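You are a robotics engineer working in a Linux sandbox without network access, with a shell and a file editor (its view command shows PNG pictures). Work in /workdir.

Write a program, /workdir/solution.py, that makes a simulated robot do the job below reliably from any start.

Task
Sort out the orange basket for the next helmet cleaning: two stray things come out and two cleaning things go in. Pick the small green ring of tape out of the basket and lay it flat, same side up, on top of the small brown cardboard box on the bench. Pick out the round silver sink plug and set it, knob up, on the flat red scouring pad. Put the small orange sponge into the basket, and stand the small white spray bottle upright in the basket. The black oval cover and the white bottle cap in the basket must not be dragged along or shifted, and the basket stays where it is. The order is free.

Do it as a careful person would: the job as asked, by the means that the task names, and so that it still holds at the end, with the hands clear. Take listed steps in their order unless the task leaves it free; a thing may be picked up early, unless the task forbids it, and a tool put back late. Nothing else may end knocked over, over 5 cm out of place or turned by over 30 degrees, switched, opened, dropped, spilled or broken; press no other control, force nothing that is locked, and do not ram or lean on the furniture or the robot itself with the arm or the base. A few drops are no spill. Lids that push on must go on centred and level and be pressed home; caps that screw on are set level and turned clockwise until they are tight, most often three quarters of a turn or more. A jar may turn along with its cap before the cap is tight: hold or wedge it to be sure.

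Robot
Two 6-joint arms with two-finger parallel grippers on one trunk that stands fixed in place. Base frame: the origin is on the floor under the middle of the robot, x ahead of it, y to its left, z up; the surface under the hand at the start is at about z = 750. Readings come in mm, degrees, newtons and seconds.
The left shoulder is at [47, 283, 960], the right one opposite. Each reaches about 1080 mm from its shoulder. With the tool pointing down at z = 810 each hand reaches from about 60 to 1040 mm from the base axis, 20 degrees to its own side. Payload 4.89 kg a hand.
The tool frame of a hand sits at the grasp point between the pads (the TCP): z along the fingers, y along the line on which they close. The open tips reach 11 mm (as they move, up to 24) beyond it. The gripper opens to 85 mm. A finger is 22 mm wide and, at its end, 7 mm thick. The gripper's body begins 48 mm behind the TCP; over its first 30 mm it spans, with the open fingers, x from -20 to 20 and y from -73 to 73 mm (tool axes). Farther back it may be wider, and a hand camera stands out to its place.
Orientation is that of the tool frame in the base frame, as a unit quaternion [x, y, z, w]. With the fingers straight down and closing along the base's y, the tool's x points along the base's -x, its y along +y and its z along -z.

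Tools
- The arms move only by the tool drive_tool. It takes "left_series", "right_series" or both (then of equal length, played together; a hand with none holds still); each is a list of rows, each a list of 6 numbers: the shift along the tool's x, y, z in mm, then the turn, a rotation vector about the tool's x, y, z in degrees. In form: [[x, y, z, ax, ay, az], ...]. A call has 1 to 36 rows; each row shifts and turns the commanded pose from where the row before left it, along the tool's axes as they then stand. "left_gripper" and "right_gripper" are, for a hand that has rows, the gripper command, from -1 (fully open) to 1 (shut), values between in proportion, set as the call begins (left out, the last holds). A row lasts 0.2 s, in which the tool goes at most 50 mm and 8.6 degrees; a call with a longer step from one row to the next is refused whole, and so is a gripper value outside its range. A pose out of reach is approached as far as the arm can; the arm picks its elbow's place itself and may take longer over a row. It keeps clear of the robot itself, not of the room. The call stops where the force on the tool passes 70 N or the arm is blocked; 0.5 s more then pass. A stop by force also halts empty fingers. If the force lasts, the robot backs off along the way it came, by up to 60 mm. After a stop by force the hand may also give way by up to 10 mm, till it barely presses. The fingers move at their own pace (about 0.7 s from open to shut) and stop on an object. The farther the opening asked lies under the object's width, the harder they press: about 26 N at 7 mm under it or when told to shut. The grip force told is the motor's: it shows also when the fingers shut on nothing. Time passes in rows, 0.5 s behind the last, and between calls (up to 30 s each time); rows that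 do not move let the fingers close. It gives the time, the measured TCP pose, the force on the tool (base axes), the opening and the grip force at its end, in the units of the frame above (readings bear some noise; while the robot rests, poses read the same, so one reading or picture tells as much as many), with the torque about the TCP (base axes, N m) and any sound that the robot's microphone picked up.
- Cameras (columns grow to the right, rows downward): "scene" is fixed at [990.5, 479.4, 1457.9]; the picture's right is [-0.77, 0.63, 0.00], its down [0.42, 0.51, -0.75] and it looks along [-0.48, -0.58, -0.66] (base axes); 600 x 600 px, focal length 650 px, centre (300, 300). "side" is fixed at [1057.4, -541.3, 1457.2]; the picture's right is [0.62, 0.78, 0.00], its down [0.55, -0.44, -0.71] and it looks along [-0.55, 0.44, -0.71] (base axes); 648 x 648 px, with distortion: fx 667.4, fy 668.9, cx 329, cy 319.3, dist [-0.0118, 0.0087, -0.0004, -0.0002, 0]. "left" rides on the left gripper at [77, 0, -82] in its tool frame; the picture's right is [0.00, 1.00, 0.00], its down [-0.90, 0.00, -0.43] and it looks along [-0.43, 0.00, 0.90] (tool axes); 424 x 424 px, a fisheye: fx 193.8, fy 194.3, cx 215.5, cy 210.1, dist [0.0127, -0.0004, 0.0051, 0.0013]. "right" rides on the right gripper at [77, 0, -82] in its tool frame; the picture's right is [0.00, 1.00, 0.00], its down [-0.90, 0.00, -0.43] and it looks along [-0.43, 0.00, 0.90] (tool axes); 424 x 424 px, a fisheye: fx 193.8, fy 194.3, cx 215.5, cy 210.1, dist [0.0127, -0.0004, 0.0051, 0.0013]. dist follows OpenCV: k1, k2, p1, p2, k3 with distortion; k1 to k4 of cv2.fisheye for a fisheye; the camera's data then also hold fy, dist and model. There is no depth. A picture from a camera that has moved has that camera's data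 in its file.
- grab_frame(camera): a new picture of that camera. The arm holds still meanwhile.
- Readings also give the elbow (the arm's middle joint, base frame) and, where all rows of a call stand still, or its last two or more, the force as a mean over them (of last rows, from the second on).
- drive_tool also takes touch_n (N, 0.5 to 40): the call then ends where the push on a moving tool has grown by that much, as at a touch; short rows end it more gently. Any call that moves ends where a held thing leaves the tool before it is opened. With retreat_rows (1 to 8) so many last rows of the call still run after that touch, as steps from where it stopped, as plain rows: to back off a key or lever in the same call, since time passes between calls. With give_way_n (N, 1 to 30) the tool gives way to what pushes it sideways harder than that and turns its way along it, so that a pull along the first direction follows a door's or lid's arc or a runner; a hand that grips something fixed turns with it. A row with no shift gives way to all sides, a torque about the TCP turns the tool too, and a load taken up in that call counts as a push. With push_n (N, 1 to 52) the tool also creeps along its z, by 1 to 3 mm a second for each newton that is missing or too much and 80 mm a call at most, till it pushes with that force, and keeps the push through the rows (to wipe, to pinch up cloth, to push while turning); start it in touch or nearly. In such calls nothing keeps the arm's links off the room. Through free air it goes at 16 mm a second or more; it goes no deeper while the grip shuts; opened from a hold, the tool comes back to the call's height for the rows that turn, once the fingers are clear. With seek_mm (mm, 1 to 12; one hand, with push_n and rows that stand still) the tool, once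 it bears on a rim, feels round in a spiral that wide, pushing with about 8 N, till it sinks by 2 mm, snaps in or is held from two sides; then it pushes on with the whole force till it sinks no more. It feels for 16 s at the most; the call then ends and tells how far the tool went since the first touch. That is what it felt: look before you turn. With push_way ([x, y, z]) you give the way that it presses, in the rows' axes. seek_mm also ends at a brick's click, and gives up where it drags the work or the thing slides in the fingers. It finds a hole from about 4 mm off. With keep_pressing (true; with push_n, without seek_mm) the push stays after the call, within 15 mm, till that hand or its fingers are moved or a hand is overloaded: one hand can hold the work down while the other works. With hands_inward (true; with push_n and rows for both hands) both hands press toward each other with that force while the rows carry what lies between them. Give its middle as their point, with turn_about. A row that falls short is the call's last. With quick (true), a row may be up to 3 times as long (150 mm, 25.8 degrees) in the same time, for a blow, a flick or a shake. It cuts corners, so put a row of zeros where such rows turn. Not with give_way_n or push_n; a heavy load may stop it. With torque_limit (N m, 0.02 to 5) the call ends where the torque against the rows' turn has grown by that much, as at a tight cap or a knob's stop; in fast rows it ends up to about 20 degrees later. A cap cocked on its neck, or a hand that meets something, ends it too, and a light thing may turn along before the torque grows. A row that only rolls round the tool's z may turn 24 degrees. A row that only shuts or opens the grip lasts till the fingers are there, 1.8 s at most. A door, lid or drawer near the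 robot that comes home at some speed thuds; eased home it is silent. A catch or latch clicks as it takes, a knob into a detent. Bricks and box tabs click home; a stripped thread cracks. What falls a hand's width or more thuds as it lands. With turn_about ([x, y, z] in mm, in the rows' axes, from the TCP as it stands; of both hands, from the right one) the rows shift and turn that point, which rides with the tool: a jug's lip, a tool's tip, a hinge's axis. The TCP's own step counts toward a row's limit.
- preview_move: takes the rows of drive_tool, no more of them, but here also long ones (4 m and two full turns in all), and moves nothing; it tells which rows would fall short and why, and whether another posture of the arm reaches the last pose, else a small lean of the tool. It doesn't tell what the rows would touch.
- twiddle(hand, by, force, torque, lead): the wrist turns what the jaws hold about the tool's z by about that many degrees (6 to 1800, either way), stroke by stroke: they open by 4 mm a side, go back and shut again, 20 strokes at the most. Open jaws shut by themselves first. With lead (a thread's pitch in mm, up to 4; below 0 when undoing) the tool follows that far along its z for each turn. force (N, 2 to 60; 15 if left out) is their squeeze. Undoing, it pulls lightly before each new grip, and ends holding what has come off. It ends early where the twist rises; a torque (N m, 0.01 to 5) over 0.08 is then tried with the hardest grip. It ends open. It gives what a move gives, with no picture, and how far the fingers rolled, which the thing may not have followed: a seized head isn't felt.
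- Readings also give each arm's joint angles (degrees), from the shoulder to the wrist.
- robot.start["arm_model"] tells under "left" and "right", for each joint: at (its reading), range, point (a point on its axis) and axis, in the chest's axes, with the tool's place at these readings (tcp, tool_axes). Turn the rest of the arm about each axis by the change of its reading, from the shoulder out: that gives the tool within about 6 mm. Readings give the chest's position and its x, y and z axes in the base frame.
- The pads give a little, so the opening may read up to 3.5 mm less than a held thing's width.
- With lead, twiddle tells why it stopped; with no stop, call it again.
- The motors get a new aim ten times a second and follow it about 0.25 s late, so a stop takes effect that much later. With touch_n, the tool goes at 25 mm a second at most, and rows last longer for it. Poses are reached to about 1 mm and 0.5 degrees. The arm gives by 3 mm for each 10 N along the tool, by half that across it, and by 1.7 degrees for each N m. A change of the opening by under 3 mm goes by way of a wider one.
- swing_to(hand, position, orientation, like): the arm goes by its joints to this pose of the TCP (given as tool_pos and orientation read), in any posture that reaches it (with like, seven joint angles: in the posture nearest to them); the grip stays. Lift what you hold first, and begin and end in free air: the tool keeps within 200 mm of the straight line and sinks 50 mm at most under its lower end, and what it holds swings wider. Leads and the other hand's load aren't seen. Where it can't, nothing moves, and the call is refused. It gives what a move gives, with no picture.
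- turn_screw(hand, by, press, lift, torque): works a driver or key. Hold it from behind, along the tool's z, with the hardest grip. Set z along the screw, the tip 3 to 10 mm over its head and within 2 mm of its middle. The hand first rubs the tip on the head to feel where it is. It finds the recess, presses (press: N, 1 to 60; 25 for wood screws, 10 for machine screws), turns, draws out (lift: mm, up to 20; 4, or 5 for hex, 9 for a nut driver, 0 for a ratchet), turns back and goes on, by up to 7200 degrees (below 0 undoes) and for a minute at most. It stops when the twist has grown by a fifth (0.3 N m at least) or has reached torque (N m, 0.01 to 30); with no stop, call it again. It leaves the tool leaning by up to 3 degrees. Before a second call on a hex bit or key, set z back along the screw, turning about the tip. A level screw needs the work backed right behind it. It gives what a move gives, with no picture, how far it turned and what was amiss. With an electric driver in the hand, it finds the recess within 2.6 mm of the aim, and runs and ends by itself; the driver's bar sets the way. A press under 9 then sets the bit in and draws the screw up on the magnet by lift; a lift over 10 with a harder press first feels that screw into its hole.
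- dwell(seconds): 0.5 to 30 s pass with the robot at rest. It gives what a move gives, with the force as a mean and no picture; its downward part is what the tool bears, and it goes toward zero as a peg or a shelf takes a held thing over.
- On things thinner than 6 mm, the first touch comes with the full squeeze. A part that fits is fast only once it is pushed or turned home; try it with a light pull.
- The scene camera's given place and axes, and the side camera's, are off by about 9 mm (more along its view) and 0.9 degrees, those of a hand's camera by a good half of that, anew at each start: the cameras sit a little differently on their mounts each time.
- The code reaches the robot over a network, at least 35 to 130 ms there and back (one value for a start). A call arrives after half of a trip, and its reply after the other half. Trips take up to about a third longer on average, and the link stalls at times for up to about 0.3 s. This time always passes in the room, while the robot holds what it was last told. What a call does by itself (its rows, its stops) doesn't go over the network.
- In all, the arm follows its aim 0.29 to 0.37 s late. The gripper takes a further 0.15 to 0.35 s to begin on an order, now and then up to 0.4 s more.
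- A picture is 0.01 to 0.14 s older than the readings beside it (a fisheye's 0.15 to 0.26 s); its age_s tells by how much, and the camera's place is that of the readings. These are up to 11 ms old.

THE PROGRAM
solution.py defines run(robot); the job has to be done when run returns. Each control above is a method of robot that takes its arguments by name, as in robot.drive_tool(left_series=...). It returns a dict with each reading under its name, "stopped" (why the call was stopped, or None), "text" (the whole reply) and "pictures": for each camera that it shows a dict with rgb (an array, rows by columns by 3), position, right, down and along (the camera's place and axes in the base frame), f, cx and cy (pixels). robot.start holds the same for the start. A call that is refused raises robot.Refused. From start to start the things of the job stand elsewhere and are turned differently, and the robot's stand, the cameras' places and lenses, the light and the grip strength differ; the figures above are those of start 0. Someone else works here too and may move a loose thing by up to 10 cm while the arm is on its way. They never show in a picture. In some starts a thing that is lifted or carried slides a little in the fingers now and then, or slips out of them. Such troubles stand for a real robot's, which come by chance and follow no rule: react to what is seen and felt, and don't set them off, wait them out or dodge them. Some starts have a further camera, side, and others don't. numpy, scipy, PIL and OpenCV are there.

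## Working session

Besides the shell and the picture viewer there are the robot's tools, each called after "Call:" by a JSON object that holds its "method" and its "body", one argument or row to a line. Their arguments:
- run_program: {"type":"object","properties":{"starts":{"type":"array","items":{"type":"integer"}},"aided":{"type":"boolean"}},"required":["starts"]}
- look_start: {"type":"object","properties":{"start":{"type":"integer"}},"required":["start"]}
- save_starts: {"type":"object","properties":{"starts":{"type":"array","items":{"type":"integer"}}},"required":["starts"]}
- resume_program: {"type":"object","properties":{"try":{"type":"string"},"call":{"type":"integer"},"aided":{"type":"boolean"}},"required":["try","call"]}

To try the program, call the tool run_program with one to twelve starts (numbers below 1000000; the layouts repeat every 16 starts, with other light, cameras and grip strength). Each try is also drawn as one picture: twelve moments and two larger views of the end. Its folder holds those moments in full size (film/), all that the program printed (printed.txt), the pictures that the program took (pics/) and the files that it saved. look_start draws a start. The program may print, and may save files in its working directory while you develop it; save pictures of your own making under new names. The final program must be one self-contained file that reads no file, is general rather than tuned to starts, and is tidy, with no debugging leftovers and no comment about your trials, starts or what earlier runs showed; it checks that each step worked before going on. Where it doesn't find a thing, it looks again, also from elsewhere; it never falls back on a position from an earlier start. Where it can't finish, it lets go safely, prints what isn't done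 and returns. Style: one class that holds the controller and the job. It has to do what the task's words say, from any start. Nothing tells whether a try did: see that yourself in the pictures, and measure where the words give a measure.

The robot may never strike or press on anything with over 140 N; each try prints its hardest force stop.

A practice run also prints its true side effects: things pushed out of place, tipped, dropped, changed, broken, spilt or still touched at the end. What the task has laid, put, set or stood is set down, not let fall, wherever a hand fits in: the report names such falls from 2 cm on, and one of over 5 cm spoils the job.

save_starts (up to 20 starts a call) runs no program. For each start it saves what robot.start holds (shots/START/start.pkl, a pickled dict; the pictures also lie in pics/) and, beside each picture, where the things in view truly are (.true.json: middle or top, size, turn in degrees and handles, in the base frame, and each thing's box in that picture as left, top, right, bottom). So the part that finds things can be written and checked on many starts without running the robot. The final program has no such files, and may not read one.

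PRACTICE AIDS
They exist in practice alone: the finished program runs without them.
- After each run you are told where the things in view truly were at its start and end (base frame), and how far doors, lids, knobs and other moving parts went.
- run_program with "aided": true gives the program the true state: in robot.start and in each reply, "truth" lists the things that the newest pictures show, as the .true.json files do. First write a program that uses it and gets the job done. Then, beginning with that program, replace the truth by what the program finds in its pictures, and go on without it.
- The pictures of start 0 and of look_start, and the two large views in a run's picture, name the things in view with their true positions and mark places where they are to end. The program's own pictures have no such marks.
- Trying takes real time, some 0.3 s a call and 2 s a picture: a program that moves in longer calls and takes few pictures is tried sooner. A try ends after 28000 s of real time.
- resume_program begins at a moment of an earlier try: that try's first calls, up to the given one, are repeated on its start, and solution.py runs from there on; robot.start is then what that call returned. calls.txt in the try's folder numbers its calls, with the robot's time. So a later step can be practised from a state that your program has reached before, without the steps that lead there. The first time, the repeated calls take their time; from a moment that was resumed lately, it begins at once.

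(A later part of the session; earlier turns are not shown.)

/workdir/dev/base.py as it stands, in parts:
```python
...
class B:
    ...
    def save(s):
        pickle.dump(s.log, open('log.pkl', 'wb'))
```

Call:
{"method": "run_program", "body": {
  "starts": [0],
  "aided": true
}}

```text
start 0: the program ran to its end; ended at 472 s after 203 calls; force stops 0; side effects: none; picture: runs/005_start0/film.png
truly, at the start (base frame, mm): insulating tape middle [581.0, 69.0, 763.0], turned 0.0 degrees; pivot kit box middle [721.0, -378.0, 770.0], turned 18.0 degrees; plug middle [696.0, 78.0, 767.0], turned 0.0 degrees; scouring pad middle [514.0, -200.0, 755.0], turned 31.0 degrees; orange applicator sponge middle [520.0, 300.0, 762.0]; basket top [611.0, 69.0, 754.0], turned 90.0 degrees; small white spray bottle middle [412.0, 209.0, 816.0], turned -175.0 degrees; spare pivot cover middle [513.0, 68.0, 758.0], turned 91.0 degrees; yellow oil bottle cap middle [637.0, 84.0, 763.0], turned 0.0 degrees; spray button middle [412.0, 209.0, 894.0], slid to -0.0 (shut 0.0, open 5.0); orange basket middle [611.0, 69.0, 815.0], turned 90.0 degrees; grey helmet visor middle [838.0, 343.0, 860.0], turned to -0.0 degrees (shut 0.0, open 75.0); grey helmet middle [838.0, 428.0, 879.0], turned 0.0 degrees; chin strap ring middle [901.0, 295.0, 755.0], turned -90.0 degrees
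truly, at the end (base frame, mm): insulating tape middle [720.0, -378.0, 799.0], turned -111.0 degrees; pivot kit box middle [721.0, -378.0, 770.0], turned 18.0 degrees; plug middle [510.0, -199.0, 772.0], turned 143.0 degrees; scouring pad middle [514.0, -201.0, 754.0], turned 31.0 degrees; orange applicator sponge middle [520.0, 299.0, 762.0]; basket top [610.0, 70.0, 754.0], turned 91.0 degrees; small white spray bottle middle [583.0, 43.0, 820.0], turned 162.0 degrees; spare pivot cover middle [513.0, 69.0, 758.0], turned 91.0 degrees; yellow oil bottle cap middle [637.0, 85.0, 763.0], turned 0.0 degrees
truly, parts that move: spray button slides from 0 (shut) to 5 (open) mm: -0 at the start, -0 to -0 on the way, -0 at the end; grey helmet visor turns from 0 (shut) to 75 (open) degrees: -0 at the start, -0 to -0 on the way, -0 at the end; red helmet visor turns from 0 (shut) to 75 (open) degrees: 39.6 at the start, 39.6 to 39.6 on the way, 39.6 at the end; grey helmet right vent slider slides from 0 (shut) to 9 (open) mm: -0 at the start, -0 to -0 on the way, -0 at the end; white helmet visor turns from 0 (shut) to 75 (open) degrees: -0 at the start, -0 to -0 on the way, -0 at the end; black and yellow helmet visor turns from 0 (shut) to 75 (open) degrees: -0 at the start, -0 to -0 on the way, -0 at the end
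Trouble with the sponge: the fingers did not close on the sponge.
Trouble with the sponge: the fingers did not close on the sponge.
Trouble with the sponge: the fingers did not close on the sponge.
Trouble with the sponge: the fingers did not close on the sponge.
Trouble with the sponge: the fingers did not close on the sponge.
Trouble with the sponge: the fingers did not close on the sponge.
```

```bash
cd /workdir; cut -c1-200 runs/005_start0/dev.txt | head -230
```

```text
1 0.0   drive l 7 {} [592.5, 235.0, 1129.7] gap 85.4 0.0 F [0.6, -0.1, 0.9] 
2 2.2   drive r 5 {} [567.6, -262.7, 1129.8] gap 85.1 0.2 F [-0.3, 0.4, -0.5] 
3 4.1   drive l 6 {} [676.3, 321.4, 1131.2] gap 85.4 0.1 F [0.3, -0.1, 0.3] 
4 6.1 look 0 left [ 599.  321. 1214.]
5 6.1   drive r 6 {} [677.9, -318.7, 1130.2] gap 85.1 0.0 F [-0.5, -0.5, 1.3] 
6 8.2 look 1 right [ 601. -319. 1212.]
7 8.2   drive r 16 {} [338.8, -541.2, 1131.0] gap 85.1 0.1 F [-0.5, 0.0, -0.3] 
7 12.4 helmet [852. 444. 878.]
8 12.4   drive l 7 {} [737.6, 463.8, 1127.0] gap 85.4 0.1 F [0.5, 0.0, 0.2] 
9 15.4 look 2 left [ 663.  443. 1209.]
9 15.4 helmet [836. 436. 878.]
10 15.4   drive l 33 {} [553.9, 10.5, 1039.3] gap 85.4 0.1 F [-0.6, -0.7, 0.1] 
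11 23.9 look 3 left [ 609.   63. 1121.]
12 23.9   drive l 26 {} [682.3, 35.4, 1037.7] gap 85.4 0.1 F [-0.5, -0.1, 0.3] 
13 30.1 look 4 left [ 610.   63. 1120.]
14 30.1   drive l 26 {} [605.3, 141.4, 1037.6] gap 85.4 0.0 F [-0.2, -0.5, 0.4] 
15 36.2 look 5 left [ 610.   64. 1120.]
15 36.2 detect tape ([580.4, 71.8, 754.0], 0, 'err', [-0.6, 2.8]) 1.0
15 36.2 detect cap ([636.9, 87.2, 754.0], -31, 'err', [-0.1, 3.2]) 1.0
15 36.2 detect plug ([693.3, 77.1, 754.0], 8, 'err', [-2.7, -0.9]) 0.95
15 36.2 detect cover ([512.7, 68.2, 754.0], 85, 'err', [-0.3, 0.2]) 0.97
15 36.2 mount left [-2.  -4.5  2.5  0.1  0.3  0.1]
16 36.2   drive l 21 {} [339.2, 539.6, 1128.1] gap 85.4 0.1 F [0.2, 0.4, -0.3] 
17 42.8   drive r 23 {} [620.4, -7.5, 1036.6] gap 85.1 0.1 F [0.5, 0.5, -0.6] 
18 48.2 look 6 right [ 612.   69. 1118.]
19 48.2   drive r 26 {} [675.5, 108.1, 1038.7] gap 85.1 0.1 F [-0.5, 0.8, -0.2] 
20 54.4 look 7 right [ 610.   68. 1121.]
21 54.4   drive r 26 {} [546.5, 110.1, 1038.3] gap 85.1 0.1 F [1.1, 0.8, -0.9] 
22 60.5 look 8 right [ 610.   67. 1120.]
22 60.5 detect tape ([585.5, 66.5, 754.0], 0, 'err', [4.5, -2.5]) 1.0
22 60.5 detect cap ([642.5, 82.8, 754.0], 0, 'err', [5.5, -1.2]) 1.0
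22 60.5 detect plug ([693.4, 78.5, 754.0], -9, 'err', [-2.6, 0.5]) 0.99
22 60.5 detect cover ([513.1, 67.7, 754.0], 85, 'err', [0.1, -0.3]) 0.97
22 60.5 mount right [-0.9 -1.   9.3 -0.3  0.3  0.1]
22 60.5 detect box ([721.1, -377.8, 750.0], 110, 'err', [0.1, 0.2]) 0.94
22 60.5 detect pad ([512.6, -199.6, 750.0], 31, 'err', [-1.4, 0.4]) 0.98
22 60.5 detect sponge ([519.5, 300.5, 750.0], 169, 'err', [-0.5, 0.5]) 1.0
22 60.5 detect bottle ([412.5, 210.7, 750.0], 28, 'err', [0.5, 1.7]) 1.0
22 60.5 TRANSFER ('right', 'tape')
23 60.5   drive r 25 {} [646.8, 110.6, 948.4] gap 85.1 0.1 F [-0.1, 0.4, 0.0] 
24 70.9 look 9 right [ 582.   70. 1031.]
24 70.9 detect tape ([581.0, 68.6, 754.0], -4, 'err', [0.0, -0.4]) 1.0
24 70.9 PLAN tape {'pos': [581.0, 68.6, 775.4], 'attitude': [40.6, 0.0], 'room': 10.7, 'merit': 10.9, 'width': 62, 'gap': 76} 0.1
25 70.9   drive r 4 {} [582.0, 68.2, 923.5] gap 85.1 0.1 F [0.0, 0.2, -0.6] 
26 73.0   drive r 6 {'right_gripper': -0.78} [582.0, 68.2, 923.5] gap 76.0 0.0 F [-0.6, -1.2, -0.2] 
27 75.4   drive r 3 {} [579.8, 68.1, 926.5] gap 76.6 0.0 F [-0.7, -0.4, -0.5] 
28 76.8   drive r 3 {} [581.1, 68.8, 926.1] gap 76.1 0.1 F [0.1, 0.4, 0.6] 
29 78.1 look 10 right [ 523.   19. 1008.]
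29 78.1 detect bottle None None
30 78.1   drive r 13 {'touch_n': 6} [581.2, 68.5, 810.5] gap 76.1 0.0 F [0.3, -0.6, 0.0] 
31 83.9 look 11 right [523.  19. 892.]
31 83.9 detect plug None None
32 83.9   drive r 10 {'touch_n': 5} [581.2, 69.2, 775.8] gap 76.1 0.1 F [0.5, 0.2, 0.4] 
33 87.1   drive r 6 {'right_gripper': 1.0} [581.2, 69.2, 776.0] gap 60.6 26.1 F [0.6, -0.1, -0.2] 
34 89.5   drive r 6 {} [581.1, 68.8, 801.2] gap 60.6 25.5 F [0.0, -0.1, 0.1] 
35 91.5   drive r 8 {} [580.9, 67.3, 925.1] gap 60.6 25.6 F [-0.1, -0.3, 0.2] 
35 94.0 PLAN tape {'pos': [721.3, -378.3, 812.0], 'attitude': [-70.2, 0.0], 'room': 11.1, 'merit': 11.2} 0.0
36 94.0   drive r 25 {} [721.7, -377.7, 961.9] gap 60.6 26.4 F [-0.3, -0.8, 0.6] 
37 99.9 TRUTH in hand tape [ 0.9 -0.5 11.9] tilt 0
37 99.9 look 12 right [ 696. -306. 1044.]
38 99.9   drive r 13 {'touch_n': 6} [721.8, -378.2, 846.8] gap 60.6 25.2 F [0.9, -0.2, -1.7] 
39 105.7 TRUTH in hand tape [ 1.   0.6 12.8] tilt 0
39 105.7 look 13 right [ 696. -306.  928.]
40 105.7   drive r 8 {'touch_n': 3} [719.5, -377.1, 819.3] gap 60.6 25.9 F [0.1, -0.9, -0.5] 
41 108.2   drive r 19 {'touch_n': 3} [720.8, -378.1, 812.1] gap 60.6 25.8 F [1.1, -0.5, 1.0] stopped in row 11 (right hand): the force on the tool changed by as much as was asked; the commanded pose n
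42 111.1   drive r 6 {'right_gripper': -0.78} [720.7, -378.2, 812.1] gap 76.1 0.0 F [0.3, -0.2, 0.2] 
43 113.5   drive r 7 {} [721.4, -378.7, 842.1] gap 76.1 0.1 F [-1.0, 0.4, -0.2] 
44 115.7   drive r 8 {} [721.1, -377.8, 961.4] gap 76.1 0.0 F [0.1, 0.7, 0.3] 
45 118.1   drive r 6 {'right_gripper': -1.0} [721.1, -377.9, 961.4] gap 85.1 0.1 F [-0.1, 0.8, -0.3] 
46 120.5   drive r 15 {} [797.1, -388.8, 948.2] gap 85.1 0.0 F [-0.1, -0.3, 0.6] 
47 124.3 TRUTH moved tape [722.0, -377.0, 834.0] -> [720.0, -378.0, 799.0] tilt 0
47 124.3 look 14 right [ 721. -378. 1030.]
47 124.3 detect tape ([720.2, -378.1, 790.0], 0, 'err', [0.2, -0.1]) 1.0
47 124.3 DONE ('right', 'tape') True
47 124.3 TRANSFER ('right', 'plug')
48 124.3   drive r 19 {} [743.5, 102.4, 950.3] gap 85.1 0.0 F [0.5, 0.2, 0.2] 
49 129.4 look 15 right [ 676.   66. 1032.]
49 129.4 detect plug ([694.9, 78.4, 754.0], 0, 'err', [-1.1, 0.4]) 0.95
49 129.4 PLAN plug {'pos': [689.6, 76.5, 790.4], 'attitude': [20.6, -18.0], 'room': 15.1, 'merit': 12.2, 'width': 20, 'gap': 38} 0.1
50 129.4   drive r 6 {} [688.6, 76.9, 939.2] gap 85.1 0.0 F [-0.2, 0.0, 0.4] 
51 131.9   drive r 6 {'right_gripper': 0.11} [688.5, 77.0, 939.2] gap 37.8 0.1 F [0.2, 0.0, -0.9] 
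52 134.5   drive r 3 {} [690.3, 75.7, 940.2] gap 37.8 0.0 F [-0.1, 0.5, 0.4] 
53 135.9   drive r 3 {} [689.9, 77.0, 940.1] gap 37.8 0.2 F [0.4, 0.2, 0.6] 
54 137.3 look 16 right [598.  42. 994.]
55 137.3   drive r 13 {'touch_n': 6} [689.1, 76.8, 825.7] gap 37.8 0.1 F [0.2, -0.1, -0.5] 
56 143.0 TRUTH moved plug [696.0, 78.0, 767.0] -> [688.0, 107.0, 767.0] tilt 0
56 143.0 look 17 right [597.  42. 880.]
56 143.0 detect plug None None
57 143.0   drive r 8 {} [688.5, 76.1, 940.3] gap 37.8 0.1 F [0.9, -0.1, 0.2] 
58 145.8   drive r 6 {'right_gripper': -1.0} [688.4, 76.1, 940.3] gap 85.1 0.0 F [0.4, -0.6, 0.9] 
59 148.4   drive r 6 {} [747.6, 103.7, 949.7] gap 85.1 0.0 F [-0.3, 0.4, 0.0] 
60 150.5 look 18 right [ 680.   67. 1031.]
60 150.5 detect plug ([686.5, 106.2, 754.0], 0, 'err', [-1.5, -0.8]) 0.97
60 150.5 detect plug ([686.5, 106.2, 754.0], 0, 'err', [-1.5, -0.8]) 0.97
60 150.5 PLAN plug {'pos': [681.0, 99.6, 790.5], 'attitude': [-129.4, 26.0], 'room': 12.5, 'merit': 6.3, 'width': 20, 'gap': 38} 0.1
61 150.5   drive r 35 {} [680.5, 98.7, 939.4] gap 85.1 0.0 F [-1.0, -0.6, 0.6] 
62 158.9   drive r 6 {'right_gripper': 0.11} [680.5, 98.6, 939.5] gap 38.5 0.0 F [-0.3, -0.8, -0.5] 
63 161.7   drive r 3 {} [680.5, 98.6, 939.5] gap 38.5 0.0 F [0.2, -0.4, -0.2] 
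64 163.1   drive r 3 {} [681.7, 100.5, 941.2] gap 38.5 0.0 F [-0.3, -0.6, 0.4] 
65 164.5   drive r 3 {} [680.6, 100.2, 940.2] gap 38.5 0.0 F [0.3, -0.4, -1.0] 
66 165.8 look 19 right [ 702.  126. 1047.]
67 165.8   drive r 13 {'touch_n': 6} [682.6, 99.8, 825.8] gap 38.5 0.0 F [-0.3, -0.4, 0.1] 
68 171.6 look 20 right [704. 126. 933.]
68 171.6 detect basket None None
68 171.6 detect cap None None
69 171.6   drive r 3 {} [680.0, 99.6, 826.0] gap 38.5 0.0 F [0.2, -0.5, 0.0] 
70 173.7   drive r 3 {} [681.0, 98.8, 825.1] gap 38.5 0.2 F [0.1, 0.2, 0.1] 
71 175.1   drive r 10 {'touch_n': 5} [680.5, 100.8, 790.7] gap 38.5 0.1 F [0.0, -0.3, -0.6] 
72 177.8   drive r 6 {'right_gripper': 1.0} [680.9, 101.0, 790.9] gap 21.0 25.4 F [0.0, -0.5, 0.0] 
73 180.4   drive r 6 {} [681.6, 100.6, 815.2] gap 21.0 26.6 F [0.8, -0.9, -0.7] 
74 182.4   drive r 8 {} [682.3, 100.9, 941.0] gap 21.0 26.3 F [0.6, 0.0, -0.7] 
74 184.8 PLAN plug {'pos': [519.8, -197.5, 795.9], 'attitude': [16.4, 26.0], 'room': 40.0, 'merit': 23.0} 0.0
75 184.8   drive r 32 {} [518.5, -197.8, 944.7] gap 21.0 25.8 F [-0.7, 0.2, -0.6] 
76 192.1   drive r 3 {} [520.1, -197.0, 946.1] gap 21.0 25.7 F [0.4, 0.3, -0.9] 
77 193.5 TRUTH in hand plug [-2.3 -0.6 24.5] tilt 1
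77 193.5 look 21 right [ 488. -206. 1053.]
78 193.5   drive r 13 {'touch_n': 6} [519.9, -197.9, 831.4] gap 21.0 26.1 F [0.4, -0.9, -0.5] 
79 199.2 TRUTH in hand plug [-2.1  0.5 25. ] tilt 0
79 199.2 look 22 right [ 488. -208.  939.]
80 199.2   drive r 8 {'touch_n': 3} [519.6, -196.6, 804.4] gap 21.0 26.1 F [-0.5, 0.4, 0.0] 
81 201.8   drive r 20 {'touch_n': 3} [519.5, -196.2, 794.6] gap 21.0 25.8 F [-0.2, -0.4, 2.0] stopped in row 14 (right hand): the force on the tool changed by as much as was asked; the commanded pose 
82 205.1   drive r 6 {'right_gripper': 0.11} [518.6, -197.2, 794.7] gap 37.9 0.2 F [0.6, -0.2, 0.0] 
83 207.5   drive r 8 {} [520.6, -197.4, 825.7] gap 37.9 0.0 F [-0.1, 0.7, -0.5] 
84 209.9   drive r 8 {} [520.8, -196.4, 946.2] gap 37.9 0.0 F [-0.1, -1.1, 0.2] 
85 212.3   drive r 6 {'right_gripper': -1.0} [520.8, -196.4, 946.2] gap 85.3 0.2 F [0.8, -0.4, 0.7] 
86 214.9   drive r 7 {} [587.6, -184.1, 947.6] gap 85.3 0.0 F [0.0, -0.4, 0.1] 
87 217.2 TRUTH moved plug [511.0, -200.0, 808.0] -> [510.0, -199.0, 772.0] tilt 0
87 217.2 look 23 right [ 512. -199. 1029.]
87 217.2 detect plug None None
87 217.2 detect plug ([511.4, -200.6, 759.0], 0, 'err', [1.4, -1.6]) 0.66
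87 217.2 DONE ('right', 'plug') True
87 217.2 TRANSFER ('left', 'sponge')
88 217.2   drive r 18 {} [340.7, -539.3, 1131.1] gap 85.3 0.1 F [0.1, -0.3, -0.6] 
89 223.3   drive l 15 {} [596.9, 303.5, 947.4] gap 85.4 0.2 F [-0.2, -0.4, -0.3] 
90 227.2 look 24 left [ 520.  301. 1030.]
90 227.2 detect sponge ([519.8, 299.5, 750.0], 169, 'err', [-0.2, -0.5]) 1.0
90 227.2 PLAN sponge {'pos': [522.5, 299.0, 777.6], 'attitude': [-10.5, 10.0], 'room': 17.1, 'merit': 16.2, 'width': 35, 'gap': 53} 0.7
91 227.2   drive l 5 {} [521.7, 297.8, 927.0] gap 85.4 0.1 F [-0.6, -0.2, -0.5] 
92 230.0   drive l 6 {'left_gripper': -0.24} [521.7, 297.8, 927.1] gap 53.3 0.2 F [0.6, 0.0, 0.3] 
93 232.4   drive l 3 {} [522.7, 299.3, 927.9] gap 53.3 0.1 F [0.4, -0.2, -0.5] 
94 233.8 look 25 left [ 462.  309. 1022.]
95 233.8   drive l 13 {'touch_n': 6} [523.5, 298.6, 812.9] gap 53.3 0.1 F [-1.3, 0.2, 0.3] 
96 239.7 look 26 left [462. 310. 907.]
97 239.7   drive l 3 {} [522.5, 299.4, 812.9] gap 53.3 0.0 F [-0.6, 0.5, 0.5] 
98 241.2   drive l 10 {'touch_n': 5} [522.9, 299.6, 778.2] gap 53.3 0.1 F [0.5, -0.3, -0.4] 
99 244.0   drive l 6 {'left_gripper': 1.0} [523.1, 299.7, 779.4] gap 8.6 25.5 F [0.2, 0.1, 4.6] 
100 247.0   drive l 6 {'left_gripper': -0.24} [523.2, 299.7, 778.3] gap 53.1 0.0 F [-0.3, -0.7, -0.2] 
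101 249.8   drive l 12 {} [522.5, 299.8, 977.9] gap 53.1 0.0 F [-0.8, -0.4, 0.4] 
102 253.0   drive l 6 {'left_gripper': -1.0} [522.5, 299.8, 977.9] gap 85.3 0.0 F [0.1, 0.3, 0.0] 
103 255.4   drive l 5 {} [597.1, 302.6, 948.3] gap 85.3 0.0 F [0.4, 1.1, 0.7] 
104 257.3 look 27 left [ 520.  300. 1030.]
104 257.3 detect sponge ([519.7, 299.5, 750.0], 168, 'err', [-0.3, -0.5]) 1.0
104 257.3 PLAN sponge {'pos': [522.4, 298.9, 777.6], 'attitude': [-12.0, 10.0], 'room': 17.1, 'merit': 16.2, 'width': 35, 'gap': 53} 0.9
105 257.3   drive l 5 {} [521.6, 297.7, 928.5] gap 85.3 0.1 F [1.0, -0.1, -0.4] 
106 260.4   drive l 6 {'left_gripper': -0.24} [521.6, 297.6, 928.5] gap 52.5 0.0 F [-0.4, -0.3, 0.4] 
107 262.8   drive l 3 {} [523.2, 299.5, 927.5] gap 52.5 0.0 F [0.1, 0.3, 0.3] 
108 264.1   drive l 3 {} [521.7, 299.0, 927.6] gap 52.5 0.0 F [0.6, 0.3, -1.1] 
109 265.5 look 28 left [ 461.  311. 1022.]
110 265.5   drive l 13 {'touch_n': 6} [522.3, 297.8, 812.5] gap 52.5 0.0 F [-0.1, 0.1, -0.4] 
111 271.3 look 29 left [462. 310. 907.]
112 271.3   drive l 3 {} [522.9, 298.7, 812.3] gap 53.2 0.1 F [-0.4, 0.0, 0.2] 
113 272.9   drive l 10 {'touch_n': 5} [521.3, 299.4, 777.7] gap 52.8 0.1 F [0.2, 0.0, 0.7] 
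114 275.7   drive l 6 {'left_gripper': 1.0} [521.9, 299.5, 779.0] gap 8.8 26.1 F [0.6, -0.3, 3.0] 
115 278.5   drive l 6 {'left_gripper': -0.24} [521.7, 299.7, 778.1] gap 53.1 0.1 F [0.4, -0.5, -0.3] 
116 281.1   drive l 12 {} [523.3, 300.1, 980.3] gap 53.1 0.0 F [0.6, 0.3, 0.4] 
117 284.2   drive l 6 {'left_gripper': -1.0} [523.3, 300.1, 980.3] gap 84.7 0.2 F [0.2, 0.5, -0.7] 
118 286.8   drive l 5 {} [595.8, 301.3, 948.9] gap 84.7 0.0 F [0.2, 0.6, 0.1] 
119 288.7 look 30 left [ 519.  299. 1031.]
119 288.7 detect sponge ([519.9, 298.9, 750.0], 166, 'err', [-0.1, -1.1]) 1.0
119 288.7 PLAN sponge {'pos': [522.6, 298.3, 777.6], 'attitude': [-13.7, 10.0], 'room': 17.1, 'merit': 16.2, 'width': 35, 'gap': 53} 0.6
120 288.7   drive l 5 {} [521.9, 299.4, 926.9] gap 84.7 0.1 F [0.1, 0.7, -0.1] 
121 291.6   drive l 6 {'left_gripper': -0.24} [522.0, 299.4, 926.9] gap 52.8 0.1 F [0.0, -0.8, -0.2] 
122 294.1   drive l 3 {} [521.6, 298.0, 927.8] gap 52.8 0.0 F [0.4, -0.3, -0.7] 
123 295.5   drive l 3 {} [523.2, 298.6, 927.1] gap 52.8 0.1 F [0.8, 0.7, -0.6] 
124 296.9 look 31 left [ 463.  313. 1021.]
125 296.9   drive l 13 {'touch_n': 6} [523.6, 298.1, 812.2] gap 52.8 0.1 F [0.1, -1.0, 1.1] 
126 302.7 look 32 left [463. 312. 906.]
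126 302.7 detect bottle None None
127 302.7   drive l 3 {} [521.9, 298.3, 813.5] gap 52.8 0.0 F [-0.1, 0.5, -0.7] 
128 304.4   drive l 3 {} [522.7, 298.9, 812.5] gap 52.8 0.0 F [-0.8, 0.1, 0.3] 
129 305.8   drive l 10 {'touch_n': 5} [523.4, 298.0, 777.8] gap 52.8 0.0 F [0.9, 0.0, 0.4] 
130 308.6   drive l 6 {'left_gripper': 1.0} [523.5, 297.8, 778.9] gap 8.9 25.8 F [-0.1, 0.2, 3.4] 
131 311.5   drive l 6 {'left_gripper': -0.24} [523.5, 297.7, 777.5] gap 53.1 0.1 F [-0.6, 0.3, -0.2] 
132 314.3   drive l 12 {} [523.6, 296.5, 981.0] gap 53.1 0.0 F [-0.4, -0.7, 0.3] 
133 317.6   drive l 6 {'left_gripper': -1.0} [523.6, 296.5, 981.0] gap 84.9 0.1 F [-0.1, -0.8, 0.6] 
134 320.2   drive l 5 {} [595.5, 301.6, 948.4] gap 84.9 0.1 F [0.3, 0.3, -0.4] 
135 322.1 look 33 left [ 518.  300. 1031.]
135 322.1 detect sponge ([518.8, 298.2, 750.0], 165, 'err', [-0.2, -0.8]) 1.0
135 322.1 PLAN sponge {'pos': [521.4, 297.5, 777.6], 'attitude': [-14.6, 10.0], 'room': 17.1, 'merit': 16.2, 'width': 35, 'gap': 53} 0.7
136 322.1   drive l 5 {} [522.2, 297.2, 927.3] gap 84.9 0.0 F [-0.3, -0.1, -0.8] 
137 325.0   drive l 6 {'left_gripper': -0.24} [522.2, 297.1, 927.3] gap 52.6 0.0 F [0.6, -0.3, 0.0] 
138 327.4 look 34 left [ 462.  312. 1021.]
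139 327.4   drive l 13 {'touch_n': 6} [520.8, 297.5, 811.4] gap 52.6 0.0 F [-0.1, -0.3, 0.1] 
140 333.2 look 35 left [461. 313. 906.]
140 333.2 detect bottle None None
141 333.2   drive l 3 {} [521.6, 296.6, 812.4] gap 52.6 0.0 F [0.3, -0.2, 0.3] 
142 335.0   drive l 10 {'touch_n': 5} [520.7, 298.2, 778.7] gap 52.6 0.0 F [0.2, 0.6, -0.5] 
143 337.8   drive l 6 {'left_gripper': 1.0} [520.9, 298.3, 779.6] gap 8.2 25.8 F [-1.4, -0.1, 3.2] 
144 340.6   drive l 6 {'left_gripper': -0.24} [521.1, 298.1, 778.6] gap 52.7 0.0 F [-0.7, -0.1, 0.0] 
145 343.2   drive l 12 {} [519.9, 296.8, 979.6] gap 52.7 0.0 F [-0.5, 0.1, 0.0] 
146 346.4   drive l 6 {'left_gripper': -1.0} [519.9, 296.9, 979.7] gap 85.2 0.0 F [-0.6, -0.2, 0.2] 
147 349.0   drive l 5 {} [597.2, 301.2, 947.7] gap 85.2 0.0 F [0.0, -0.2, 0.4] 
148 350.9 look 36 left [ 520.  299. 1030.]
148 350.9 detect sponge ([519.0, 297.7, 750.0], 165, 'err', [0.0, -0.3]) 1.0
148 350.9 PLAN sponge {'pos': [521.7, 297.0, 777.6], 'attitude': [-15.3, 10.0], 'room': 17.1, 'merit': 16.2, 'width': 35, 'gap': 53} 0.6
149 350.9   drive l 6 {} [520.9, 297.2, 928.5] gap 85.2 0.1 F [1.3, 0.1, 0.0] 
150 353.8   drive l 6 {'left_gripper': -0.24} [520.9, 297.3, 928.6] gap 53.1 0.1 F [-0.7, 0.4, 0.1] 
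151 356.3   drive l 3 {} [521.8, 296.8, 927.5] gap 53.1 0.0 F [0.6, -1.0, -0.7] 
152 357.7 look 37 left [ 462.  313. 1022.]
153 357.7   drive l 13 {'touch_n': 6} [521.1, 296.6, 812.6] gap 53.1 0.1 F [-1.2, -1.0, 0.0] 
154 363.4 look 38 left [462. 312. 907.]
154 363.4 detect bottle None None
155 363.4   drive l 10 {'touch_n': 5} [521.4, 298.0, 777.7] gap 53.1 0.0 F [0.4, -0.5, -0.9] 
156 366.6   drive l 6 {'left_gripper': 1.0} [521.6, 297.7, 778.7] gap 8.8 25.7 F [0.0, -0.3, 2.3] 
157 369.3   drive l 6 {'left_gripper': -0.24} [521.7, 297.8, 777.6] gap 53.0 0.1 F [-0.1, -0.4, -0.1] 
158 372.1   drive l 12 {} [521.7, 298.5, 980.5] gap 53.0 0.0 F [-0.8, 0.5, -0.6] 
159 375.3   drive l 6 {'left_gripper': -1.0} [521.7, 298.5, 980.4] gap 85.3 0.2 F [0.3, -0.1, -0.4] 
160 377.9   drive l 6 {} [595.9, 298.7, 947.6] gap 85.3 0.0 F [-0.1, -0.6, -0.6] 
161 380.0 look 39 left [ 519.  297. 1030.]
161 380.0 detect sponge ([518.8, 297.9, 750.0], 164, 'err', [-0.2, -0.1]) 1.0
161 380.0 PLAN sponge {'pos': [521.5, 297.2, 777.6], 'attitude': [-15.7, 10.0], 'room': 17.1, 'merit': 16.2, 'width': 35, 'gap': 53} 0.7
162 380.0   drive l 6 {} [521.6, 297.9, 928.3] gap 85.3 0.1 F [0.5, -0.5, -0.1] 
163 383.2   drive l 6 {'left_gripper': -0.24} [521.6, 297.8, 928.4] gap 53.1 0.0 F [-0.1, -0.6, -0.3] 
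164 385.6 look 40 left [ 462.  314. 1022.]
165 385.6   drive l 13 {'touch_n': 6} [519.0, 295.1, 810.6] gap 53.1 0.0 F [-0.3, -0.7, 0.1] 
166 391.5 look 41 left [459. 311. 905.]
166 391.5 detect bottle None None
167 391.5   drive l 3 {} [522.9, 297.7, 813.6] gap 53.1 0.1 F [-0.3, -0.1, 0.5] 
168 393.3   drive l 3 {} [521.7, 297.5, 812.7] gap 53.1 0.1 F [0.1, 0.5, -0.1] 
169 394.7   drive l 10 {'touch_n': 5} [522.2, 297.9, 778.0] gap 53.1 0.1 F [-0.6, -0.2, 0.1] 
```

View /workdir/runs/005_start0/film.png

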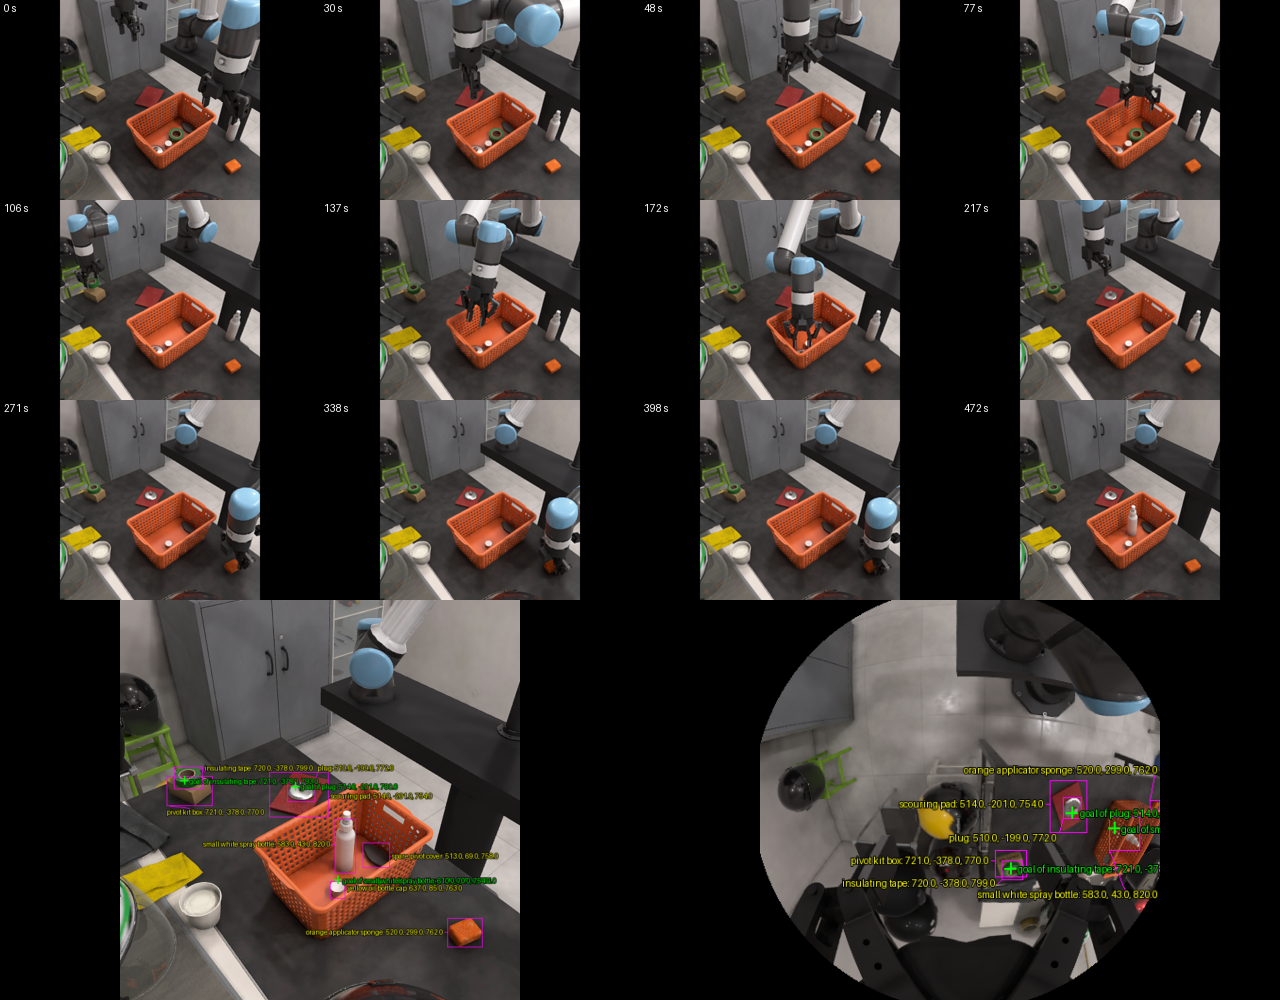

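```bash
cd /workdir; cut -c1-200 runs/005_start0/dev.txt | sed -n '231,400p'; python3 - <<'E'
import pickle
V=pickle.load(open('runs/005_start0/views.pkl','rb'))
for i,v in enumerate(V):
    t=v['truth']
    print(i,v['n'],[(k,t[k]['centre'],t[k].get('yaw')) for k in ('basket','cap','cover') if k in t]) if i in (0,9,11,15,16,17,18,20,21,24,42,43,44,45,46,47,48) else 0
print(V[9]['truth']['plug'],V[24]['truth']['sponge'])
E
```

```text
170 397.7   drive l 6 {'left_gripper': 1.0} [522.4, 298.1, 779.3] gap 8.4 26.5 F [-0.4, 0.5, 3.4] 
171 400.3   drive l 6 {'left_gripper': -0.24} [522.6, 297.8, 778.0] gap 52.7 0.1 F [-0.4, 1.1, -0.3] 
172 403.1   drive l 12 {} [522.0, 297.8, 980.0] gap 52.7 0.1 F [-0.7, -0.8, 0.4] 
172 406.3 DONE ('left', 'sponge') False
172 406.3 TRANSFER ('left', 'bottle')
173 406.3   drive l 6 {'left_gripper': -1.0} [522.0, 297.8, 980.0] gap 85.2 0.1 F [-0.7, 0.1, -0.9] 
174 408.8   drive l 6 {} [487.6, 196.8, 1069.7] gap 85.2 0.0 F [-0.1, -0.4, -0.3] 
175 411.1 look 42 left [ 412.  212. 1152.]
175 411.1 detect bottle None None
175 411.1 detect bottle ([411.3, 208.2, 750.0], 42, 'err', [-0.7, -0.8]) 0.74
175 411.1 PLAN bottle {'pos': [411.3, 208.2, 881.9], 'attitude': [-9.4, 0.0], 'room': 24.4, 'merit': 22.0, 'width': 24.5, 'gap': 48.5} 0.0
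176 411.1   drive l 4 {} [412.1, 206.4, 1030.3] gap 85.2 0.1 F [0.6, 0.7, -0.1] 
177 413.4   drive l 6 {'left_gripper': -0.14} [412.1, 206.4, 1030.4] gap 48.5 0.0 F [-0.9, -1.1, -0.3] 
178 416.3   drive l 3 {} [410.8, 207.4, 1031.9] gap 48.5 0.1 F [0.0, 0.1, 0.6] 
179 417.7 look 43 left [ 335.  219. 1114.]
180 417.7   drive l 13 {'touch_n': 6} [410.5, 208.9, 916.7] gap 48.5 0.1 F [-0.3, 0.1, 0.7] 
181 423.4 look 44 left [334. 222. 999.]
182 423.4   drive l 3 {} [411.6, 207.7, 916.8] gap 48.5 0.1 F [-0.3, 0.8, 0.7] 
183 425.0   drive l 10 {'touch_n': 5} [411.0, 208.5, 882.1] gap 48.5 0.0 F [-0.4, 0.3, -0.1] 
184 427.8   drive l 6 {'left_gripper': 1.0} [411.0, 208.5, 882.1] gap 24.2 25.8 F [-0.3, -0.2, -1.5] 
185 430.4   drive l 6 {} [411.4, 208.8, 907.2] gap 24.2 25.9 F [0.2, 0.3, -1.5] 
186 432.4   drive l 8 {} [412.2, 209.1, 1031.1] gap 24.2 25.8 F [-1.0, -0.4, -0.5] 
186 434.8 PLAN bottle {'pos': [580.9, 43.7, 886.1], 'attitude': [-29.4, 0.0], 'room': 24.6, 'merit': 23.5} 0.1
187 434.8   drive l 3 {} [411.9, 209.3, 1051.4] gap 24.2 25.3 F [0.0, -0.3, -0.7] 
188 436.3   drive l 12 {} [579.7, 43.6, 1050.6] gap 24.0 25.5 F [-0.5, -0.3, -0.8] 
189 439.5   drive l 3 {} [582.0, 43.3, 1036.6] gap 24.0 26.2 F [-0.4, 0.9, -1.1] 
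190 440.9   drive l 3 {} [580.6, 43.2, 1036.0] gap 24.0 25.2 F [0.6, 0.8, -1.4] 
191 442.3 TRUTH in hand bottle [-1.2  0.5 66. ] tilt 0
191 442.3 look 45 left [ 513.   80. 1118.]
192 442.3   drive l 13 {'touch_n': 6} [579.5, 42.5, 920.3] gap 24.0 25.3 F [0.2, 0.1, -1.7] 
193 448.0 TRUTH in hand bottle [-1.3  0.2 66.3] tilt 0
193 448.0 look 46 left [ 512.   80. 1002.]
194 448.0   drive l 3 {} [580.7, 44.4, 921.6] gap 24.0 25.3 F [0.4, 0.2, -1.5] 
195 449.5   drive l 8 {'touch_n': 3} [581.4, 44.0, 894.1] gap 24.0 25.9 F [0.4, -0.6, -0.5] 
196 451.9   drive l 20 {'touch_n': 3} [581.5, 43.7, 886.4] gap 24.0 25.5 F [0.1, 0.0, 0.1] stopped in row 13 (left hand): the force on the tool changed by as much as was asked; the commanded pose now 
197 455.2   drive l 6 {'left_gripper': -0.14} [581.4, 43.7, 886.4] gap 47.9 0.1 F [0.6, -0.5, 0.2] 
198 457.6   drive l 7 {} [580.9, 43.1, 916.0] gap 47.9 0.0 F [0.4, 0.3, -0.1] 
199 459.8   drive l 8 {} [581.6, 43.0, 1036.2] gap 47.9 0.1 F [0.5, 0.5, 0.8] 
200 462.1   drive l 6 {'left_gripper': -1.0} [581.6, 43.0, 1036.2] gap 85.0 0.2 F [0.8, 0.2, 0.2] 
201 464.7   drive l 4 {} [653.5, 12.6, 1066.8] gap 85.0 0.0 F [0.0, -0.3, 0.0] 
202 466.4 TRUTH moved bottle [581.0, 42.0, 854.0] -> [583.0, 43.0, 820.0] tilt 0
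202 466.4 look 47 left [ 583.   43. 1149.]
202 466.4 detect bottle ([582.3, 42.8, 754.0], -11, 'err', [-0.7, -0.2]) 1.0
202 466.4 DONE ('left', 'bottle') True
203 466.4   drive l 23 {} [339.2, 540.1, 1128.9] gap 85.0 0.0 F [-0.6, -0.3, 0.8] 
0 4 [('basket', [611.0, 69.0, 815.0], 90.0), ('cap', [637.0, 84.0, 763.0], 0.0), ('cover', [513.0, 68.0, 758.0], 91.0)]
9 24 [('basket', [611.0, 69.0, 815.0], 90.0), ('cap', [637.0, 84.0, 763.0], 0.0), ('cover', [513.0, 68.0, 758.0], 91.0)]
11 31 [('basket', [611.0, 69.0, 815.0], 90.0), ('cap', [637.0, 84.0, 763.0], 0.0), ('cover', [513.0, 68.0, 758.0], 91.0)]
15 49 [('basket', [611.0, 69.0, 815.0], 90.0), ('cap', [637.0, 84.0, 763.0], 0.0), ('cover', [513.0, 68.0, 758.0], 91.0)]
16 54 [('basket', [611.0, 69.0, 815.0], 90.0), ('cap', [637.0, 84.0, 763.0], 0.0), ('cover', [513.0, 68.0, 758.0], 91.0)]
17 56 [('basket', [611.0, 69.0, 815.0], 90.0), ('cap', [637.0, 84.0, 763.0], 0.0), ('cover', [513.0, 69.0, 758.0], 91.0)]
18 60 [('basket', [611.0, 69.0, 815.0], 90.0), ('cap', [637.0, 84.0, 763.0], 0.0), ('cover', [513.0, 69.0, 758.0], 91.0)]
20 68 [('basket', [611.0, 69.0, 815.0], 90.0), ('cap', [637.0, 84.0, 763.0], 0.0), ('cover', [513.0, 69.0, 758.0], 91.0)]
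21 77 [('basket', [610.0, 70.0, 815.0], 91.0), ('cap', [637.0, 85.0, 763.0], 0.0), ('cover', [513.0, 69.0, 758.0], 91.0)]
24 90 [('basket', [610.0, 70.0, 815.0], 91.0), ('cap', [637.0, 85.0, 763.0], 0.0), ('cover', [513.0, 69.0, 758.0], 91.0)]
42 175 [('basket', [610.0, 70.0, 815.0], 91.0), ('cap', [637.0, 85.0, 763.0], 0.0), ('cover', [513.0, 69.0, 758.0], 91.0)]
43 179 [('basket', [610.0, 70.0, 815.0], 91.0), ('cap', [637.0, 85.0, 763.0], 0.0), ('cover', [513.0, 69.0, 758.0], 91.0)]
44 181 [('basket', [610.0, 70.0, 815.0], 91.0), ('cap', [637.0, 85.0, 763.0], 0.0), ('cover', [513.0, 69.0, 758.0], 91.0)]
45 191 [('basket', [610.0, 70.0, 815.0], 91.0), ('cap', [637.0, 85.0, 763.0], 0.0), ('cover', [513.0, 69.0, 758.0], 91.0)]
46 193 [('basket', [610.0, 70.0, 815.0], 91.0), ('cap', [637.0, 85.0, 763.0], 0.0), ('cover', [513.0, 69.0, 758.0], 91.0)]
47 202 [('basket', [610.0, 70.0, 815.0], 91.0), ('cap', [637.0, 85.0, 763.0], 0.0), ('cover', [513.0, 69.0, 758.0], 91.0)]
{'name': 'plug', 'centre': [696.0, 78.0, 767.0], 'size': [68.0, 68.0, 27.0], 'yaw': 0.0, 'tilt': 0, 'foot_top_z': [754.0, 781.0], 'handles': [[696.0, 78.0, 776.0]]} {'name': 'orange applicator sponge', 'centre': [520.0, 300.0, 762.0], 'corners': [[545.0, 312.0, 765.0], [501.0, 320.0, 765.0], [495.0, 288.0, 765.0], [539.0, 280.0, 765.0]], 'top_z': 774.0}
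```

```bash
cd /workdir; cat dev/mont.py; cat > dev/sv.py <<'E'
import sys,pickle,numpy as np,cv2
from PIL import Image
def sv(run,ids,cols=4,scale=1.0,out='out/a.png'):
    V=pickle.load(open(f'/workdir/runs/{run}/views.pkl','rb'))
    ims=[]
    for i in ids:
        im=V[i]['picture']['rgb'].copy()
        im=cv2.resize(im,None,fx=scale,fy=scale,interpolation=cv2.INTER_CUBIC)
        cv2.putText(im,f"{i} n{V[i]['n']}",(4,16),0,0.55,(255,255,0),1); ims.append(im)
    while len(ims)%cols: ims.append(0*ims[0])
    Image.fromarray(np.vstack([np.hstack(ims[k:k+cols]) for k in range(0,len(ims),cols)])).save('/workdir/'+out)
if __name__=='__main__':
    ids=[int(a) for a in sys.argv[2].split(',')]
    sv(sys.argv[1],ids,min(len(ids),int(sys.argv[3]) if len(sys.argv)>3 else 4),float(sys.argv[4]) if len(sys.argv)>4 else 1.0)
E
python3 dev/sv.py 005_start0 11,12,13,17,20,21,22,23,26,44,45,46 4 0.9
```

```text
import pickle,cv2,numpy as np,sys
def sheet(ims,cols,n=None):
    n=n or max(i.shape[0] for i in ims)
    ims=[cv2.resize(i,(n,n),interpolation=cv2.INTER_AREA if i.shape[0]>n else cv2.INTER_CUBIC) if i.shape[:2]!=(n,n) else i for i in ims]
    while len(ims)%cols: ims.append(np.zeros_like(ims[0]))
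    return np.vstack([np.hstack(ims[i:i+cols]) for i in range(0,len(ims),cols)])
def lab(im,t):
    im=np.ascontiguousarray(im).copy(); cv2.putText(im,str(t),(3,14),0,.5,(0,255,255),1); return im
if __name__=='__main__':
    L=pickle.load(open(f'/workdir/runs/{sys.argv[1]}/log.pkl','rb'))
    cv2.imwrite('/workdir/out/a.png',sheet([lab(e[2]['pictures'][e[1]]['rgb'][:,:,::-1],f'{i} {e[1]} {e[0]}') for i,e in enumerate(L)],5,400))
```

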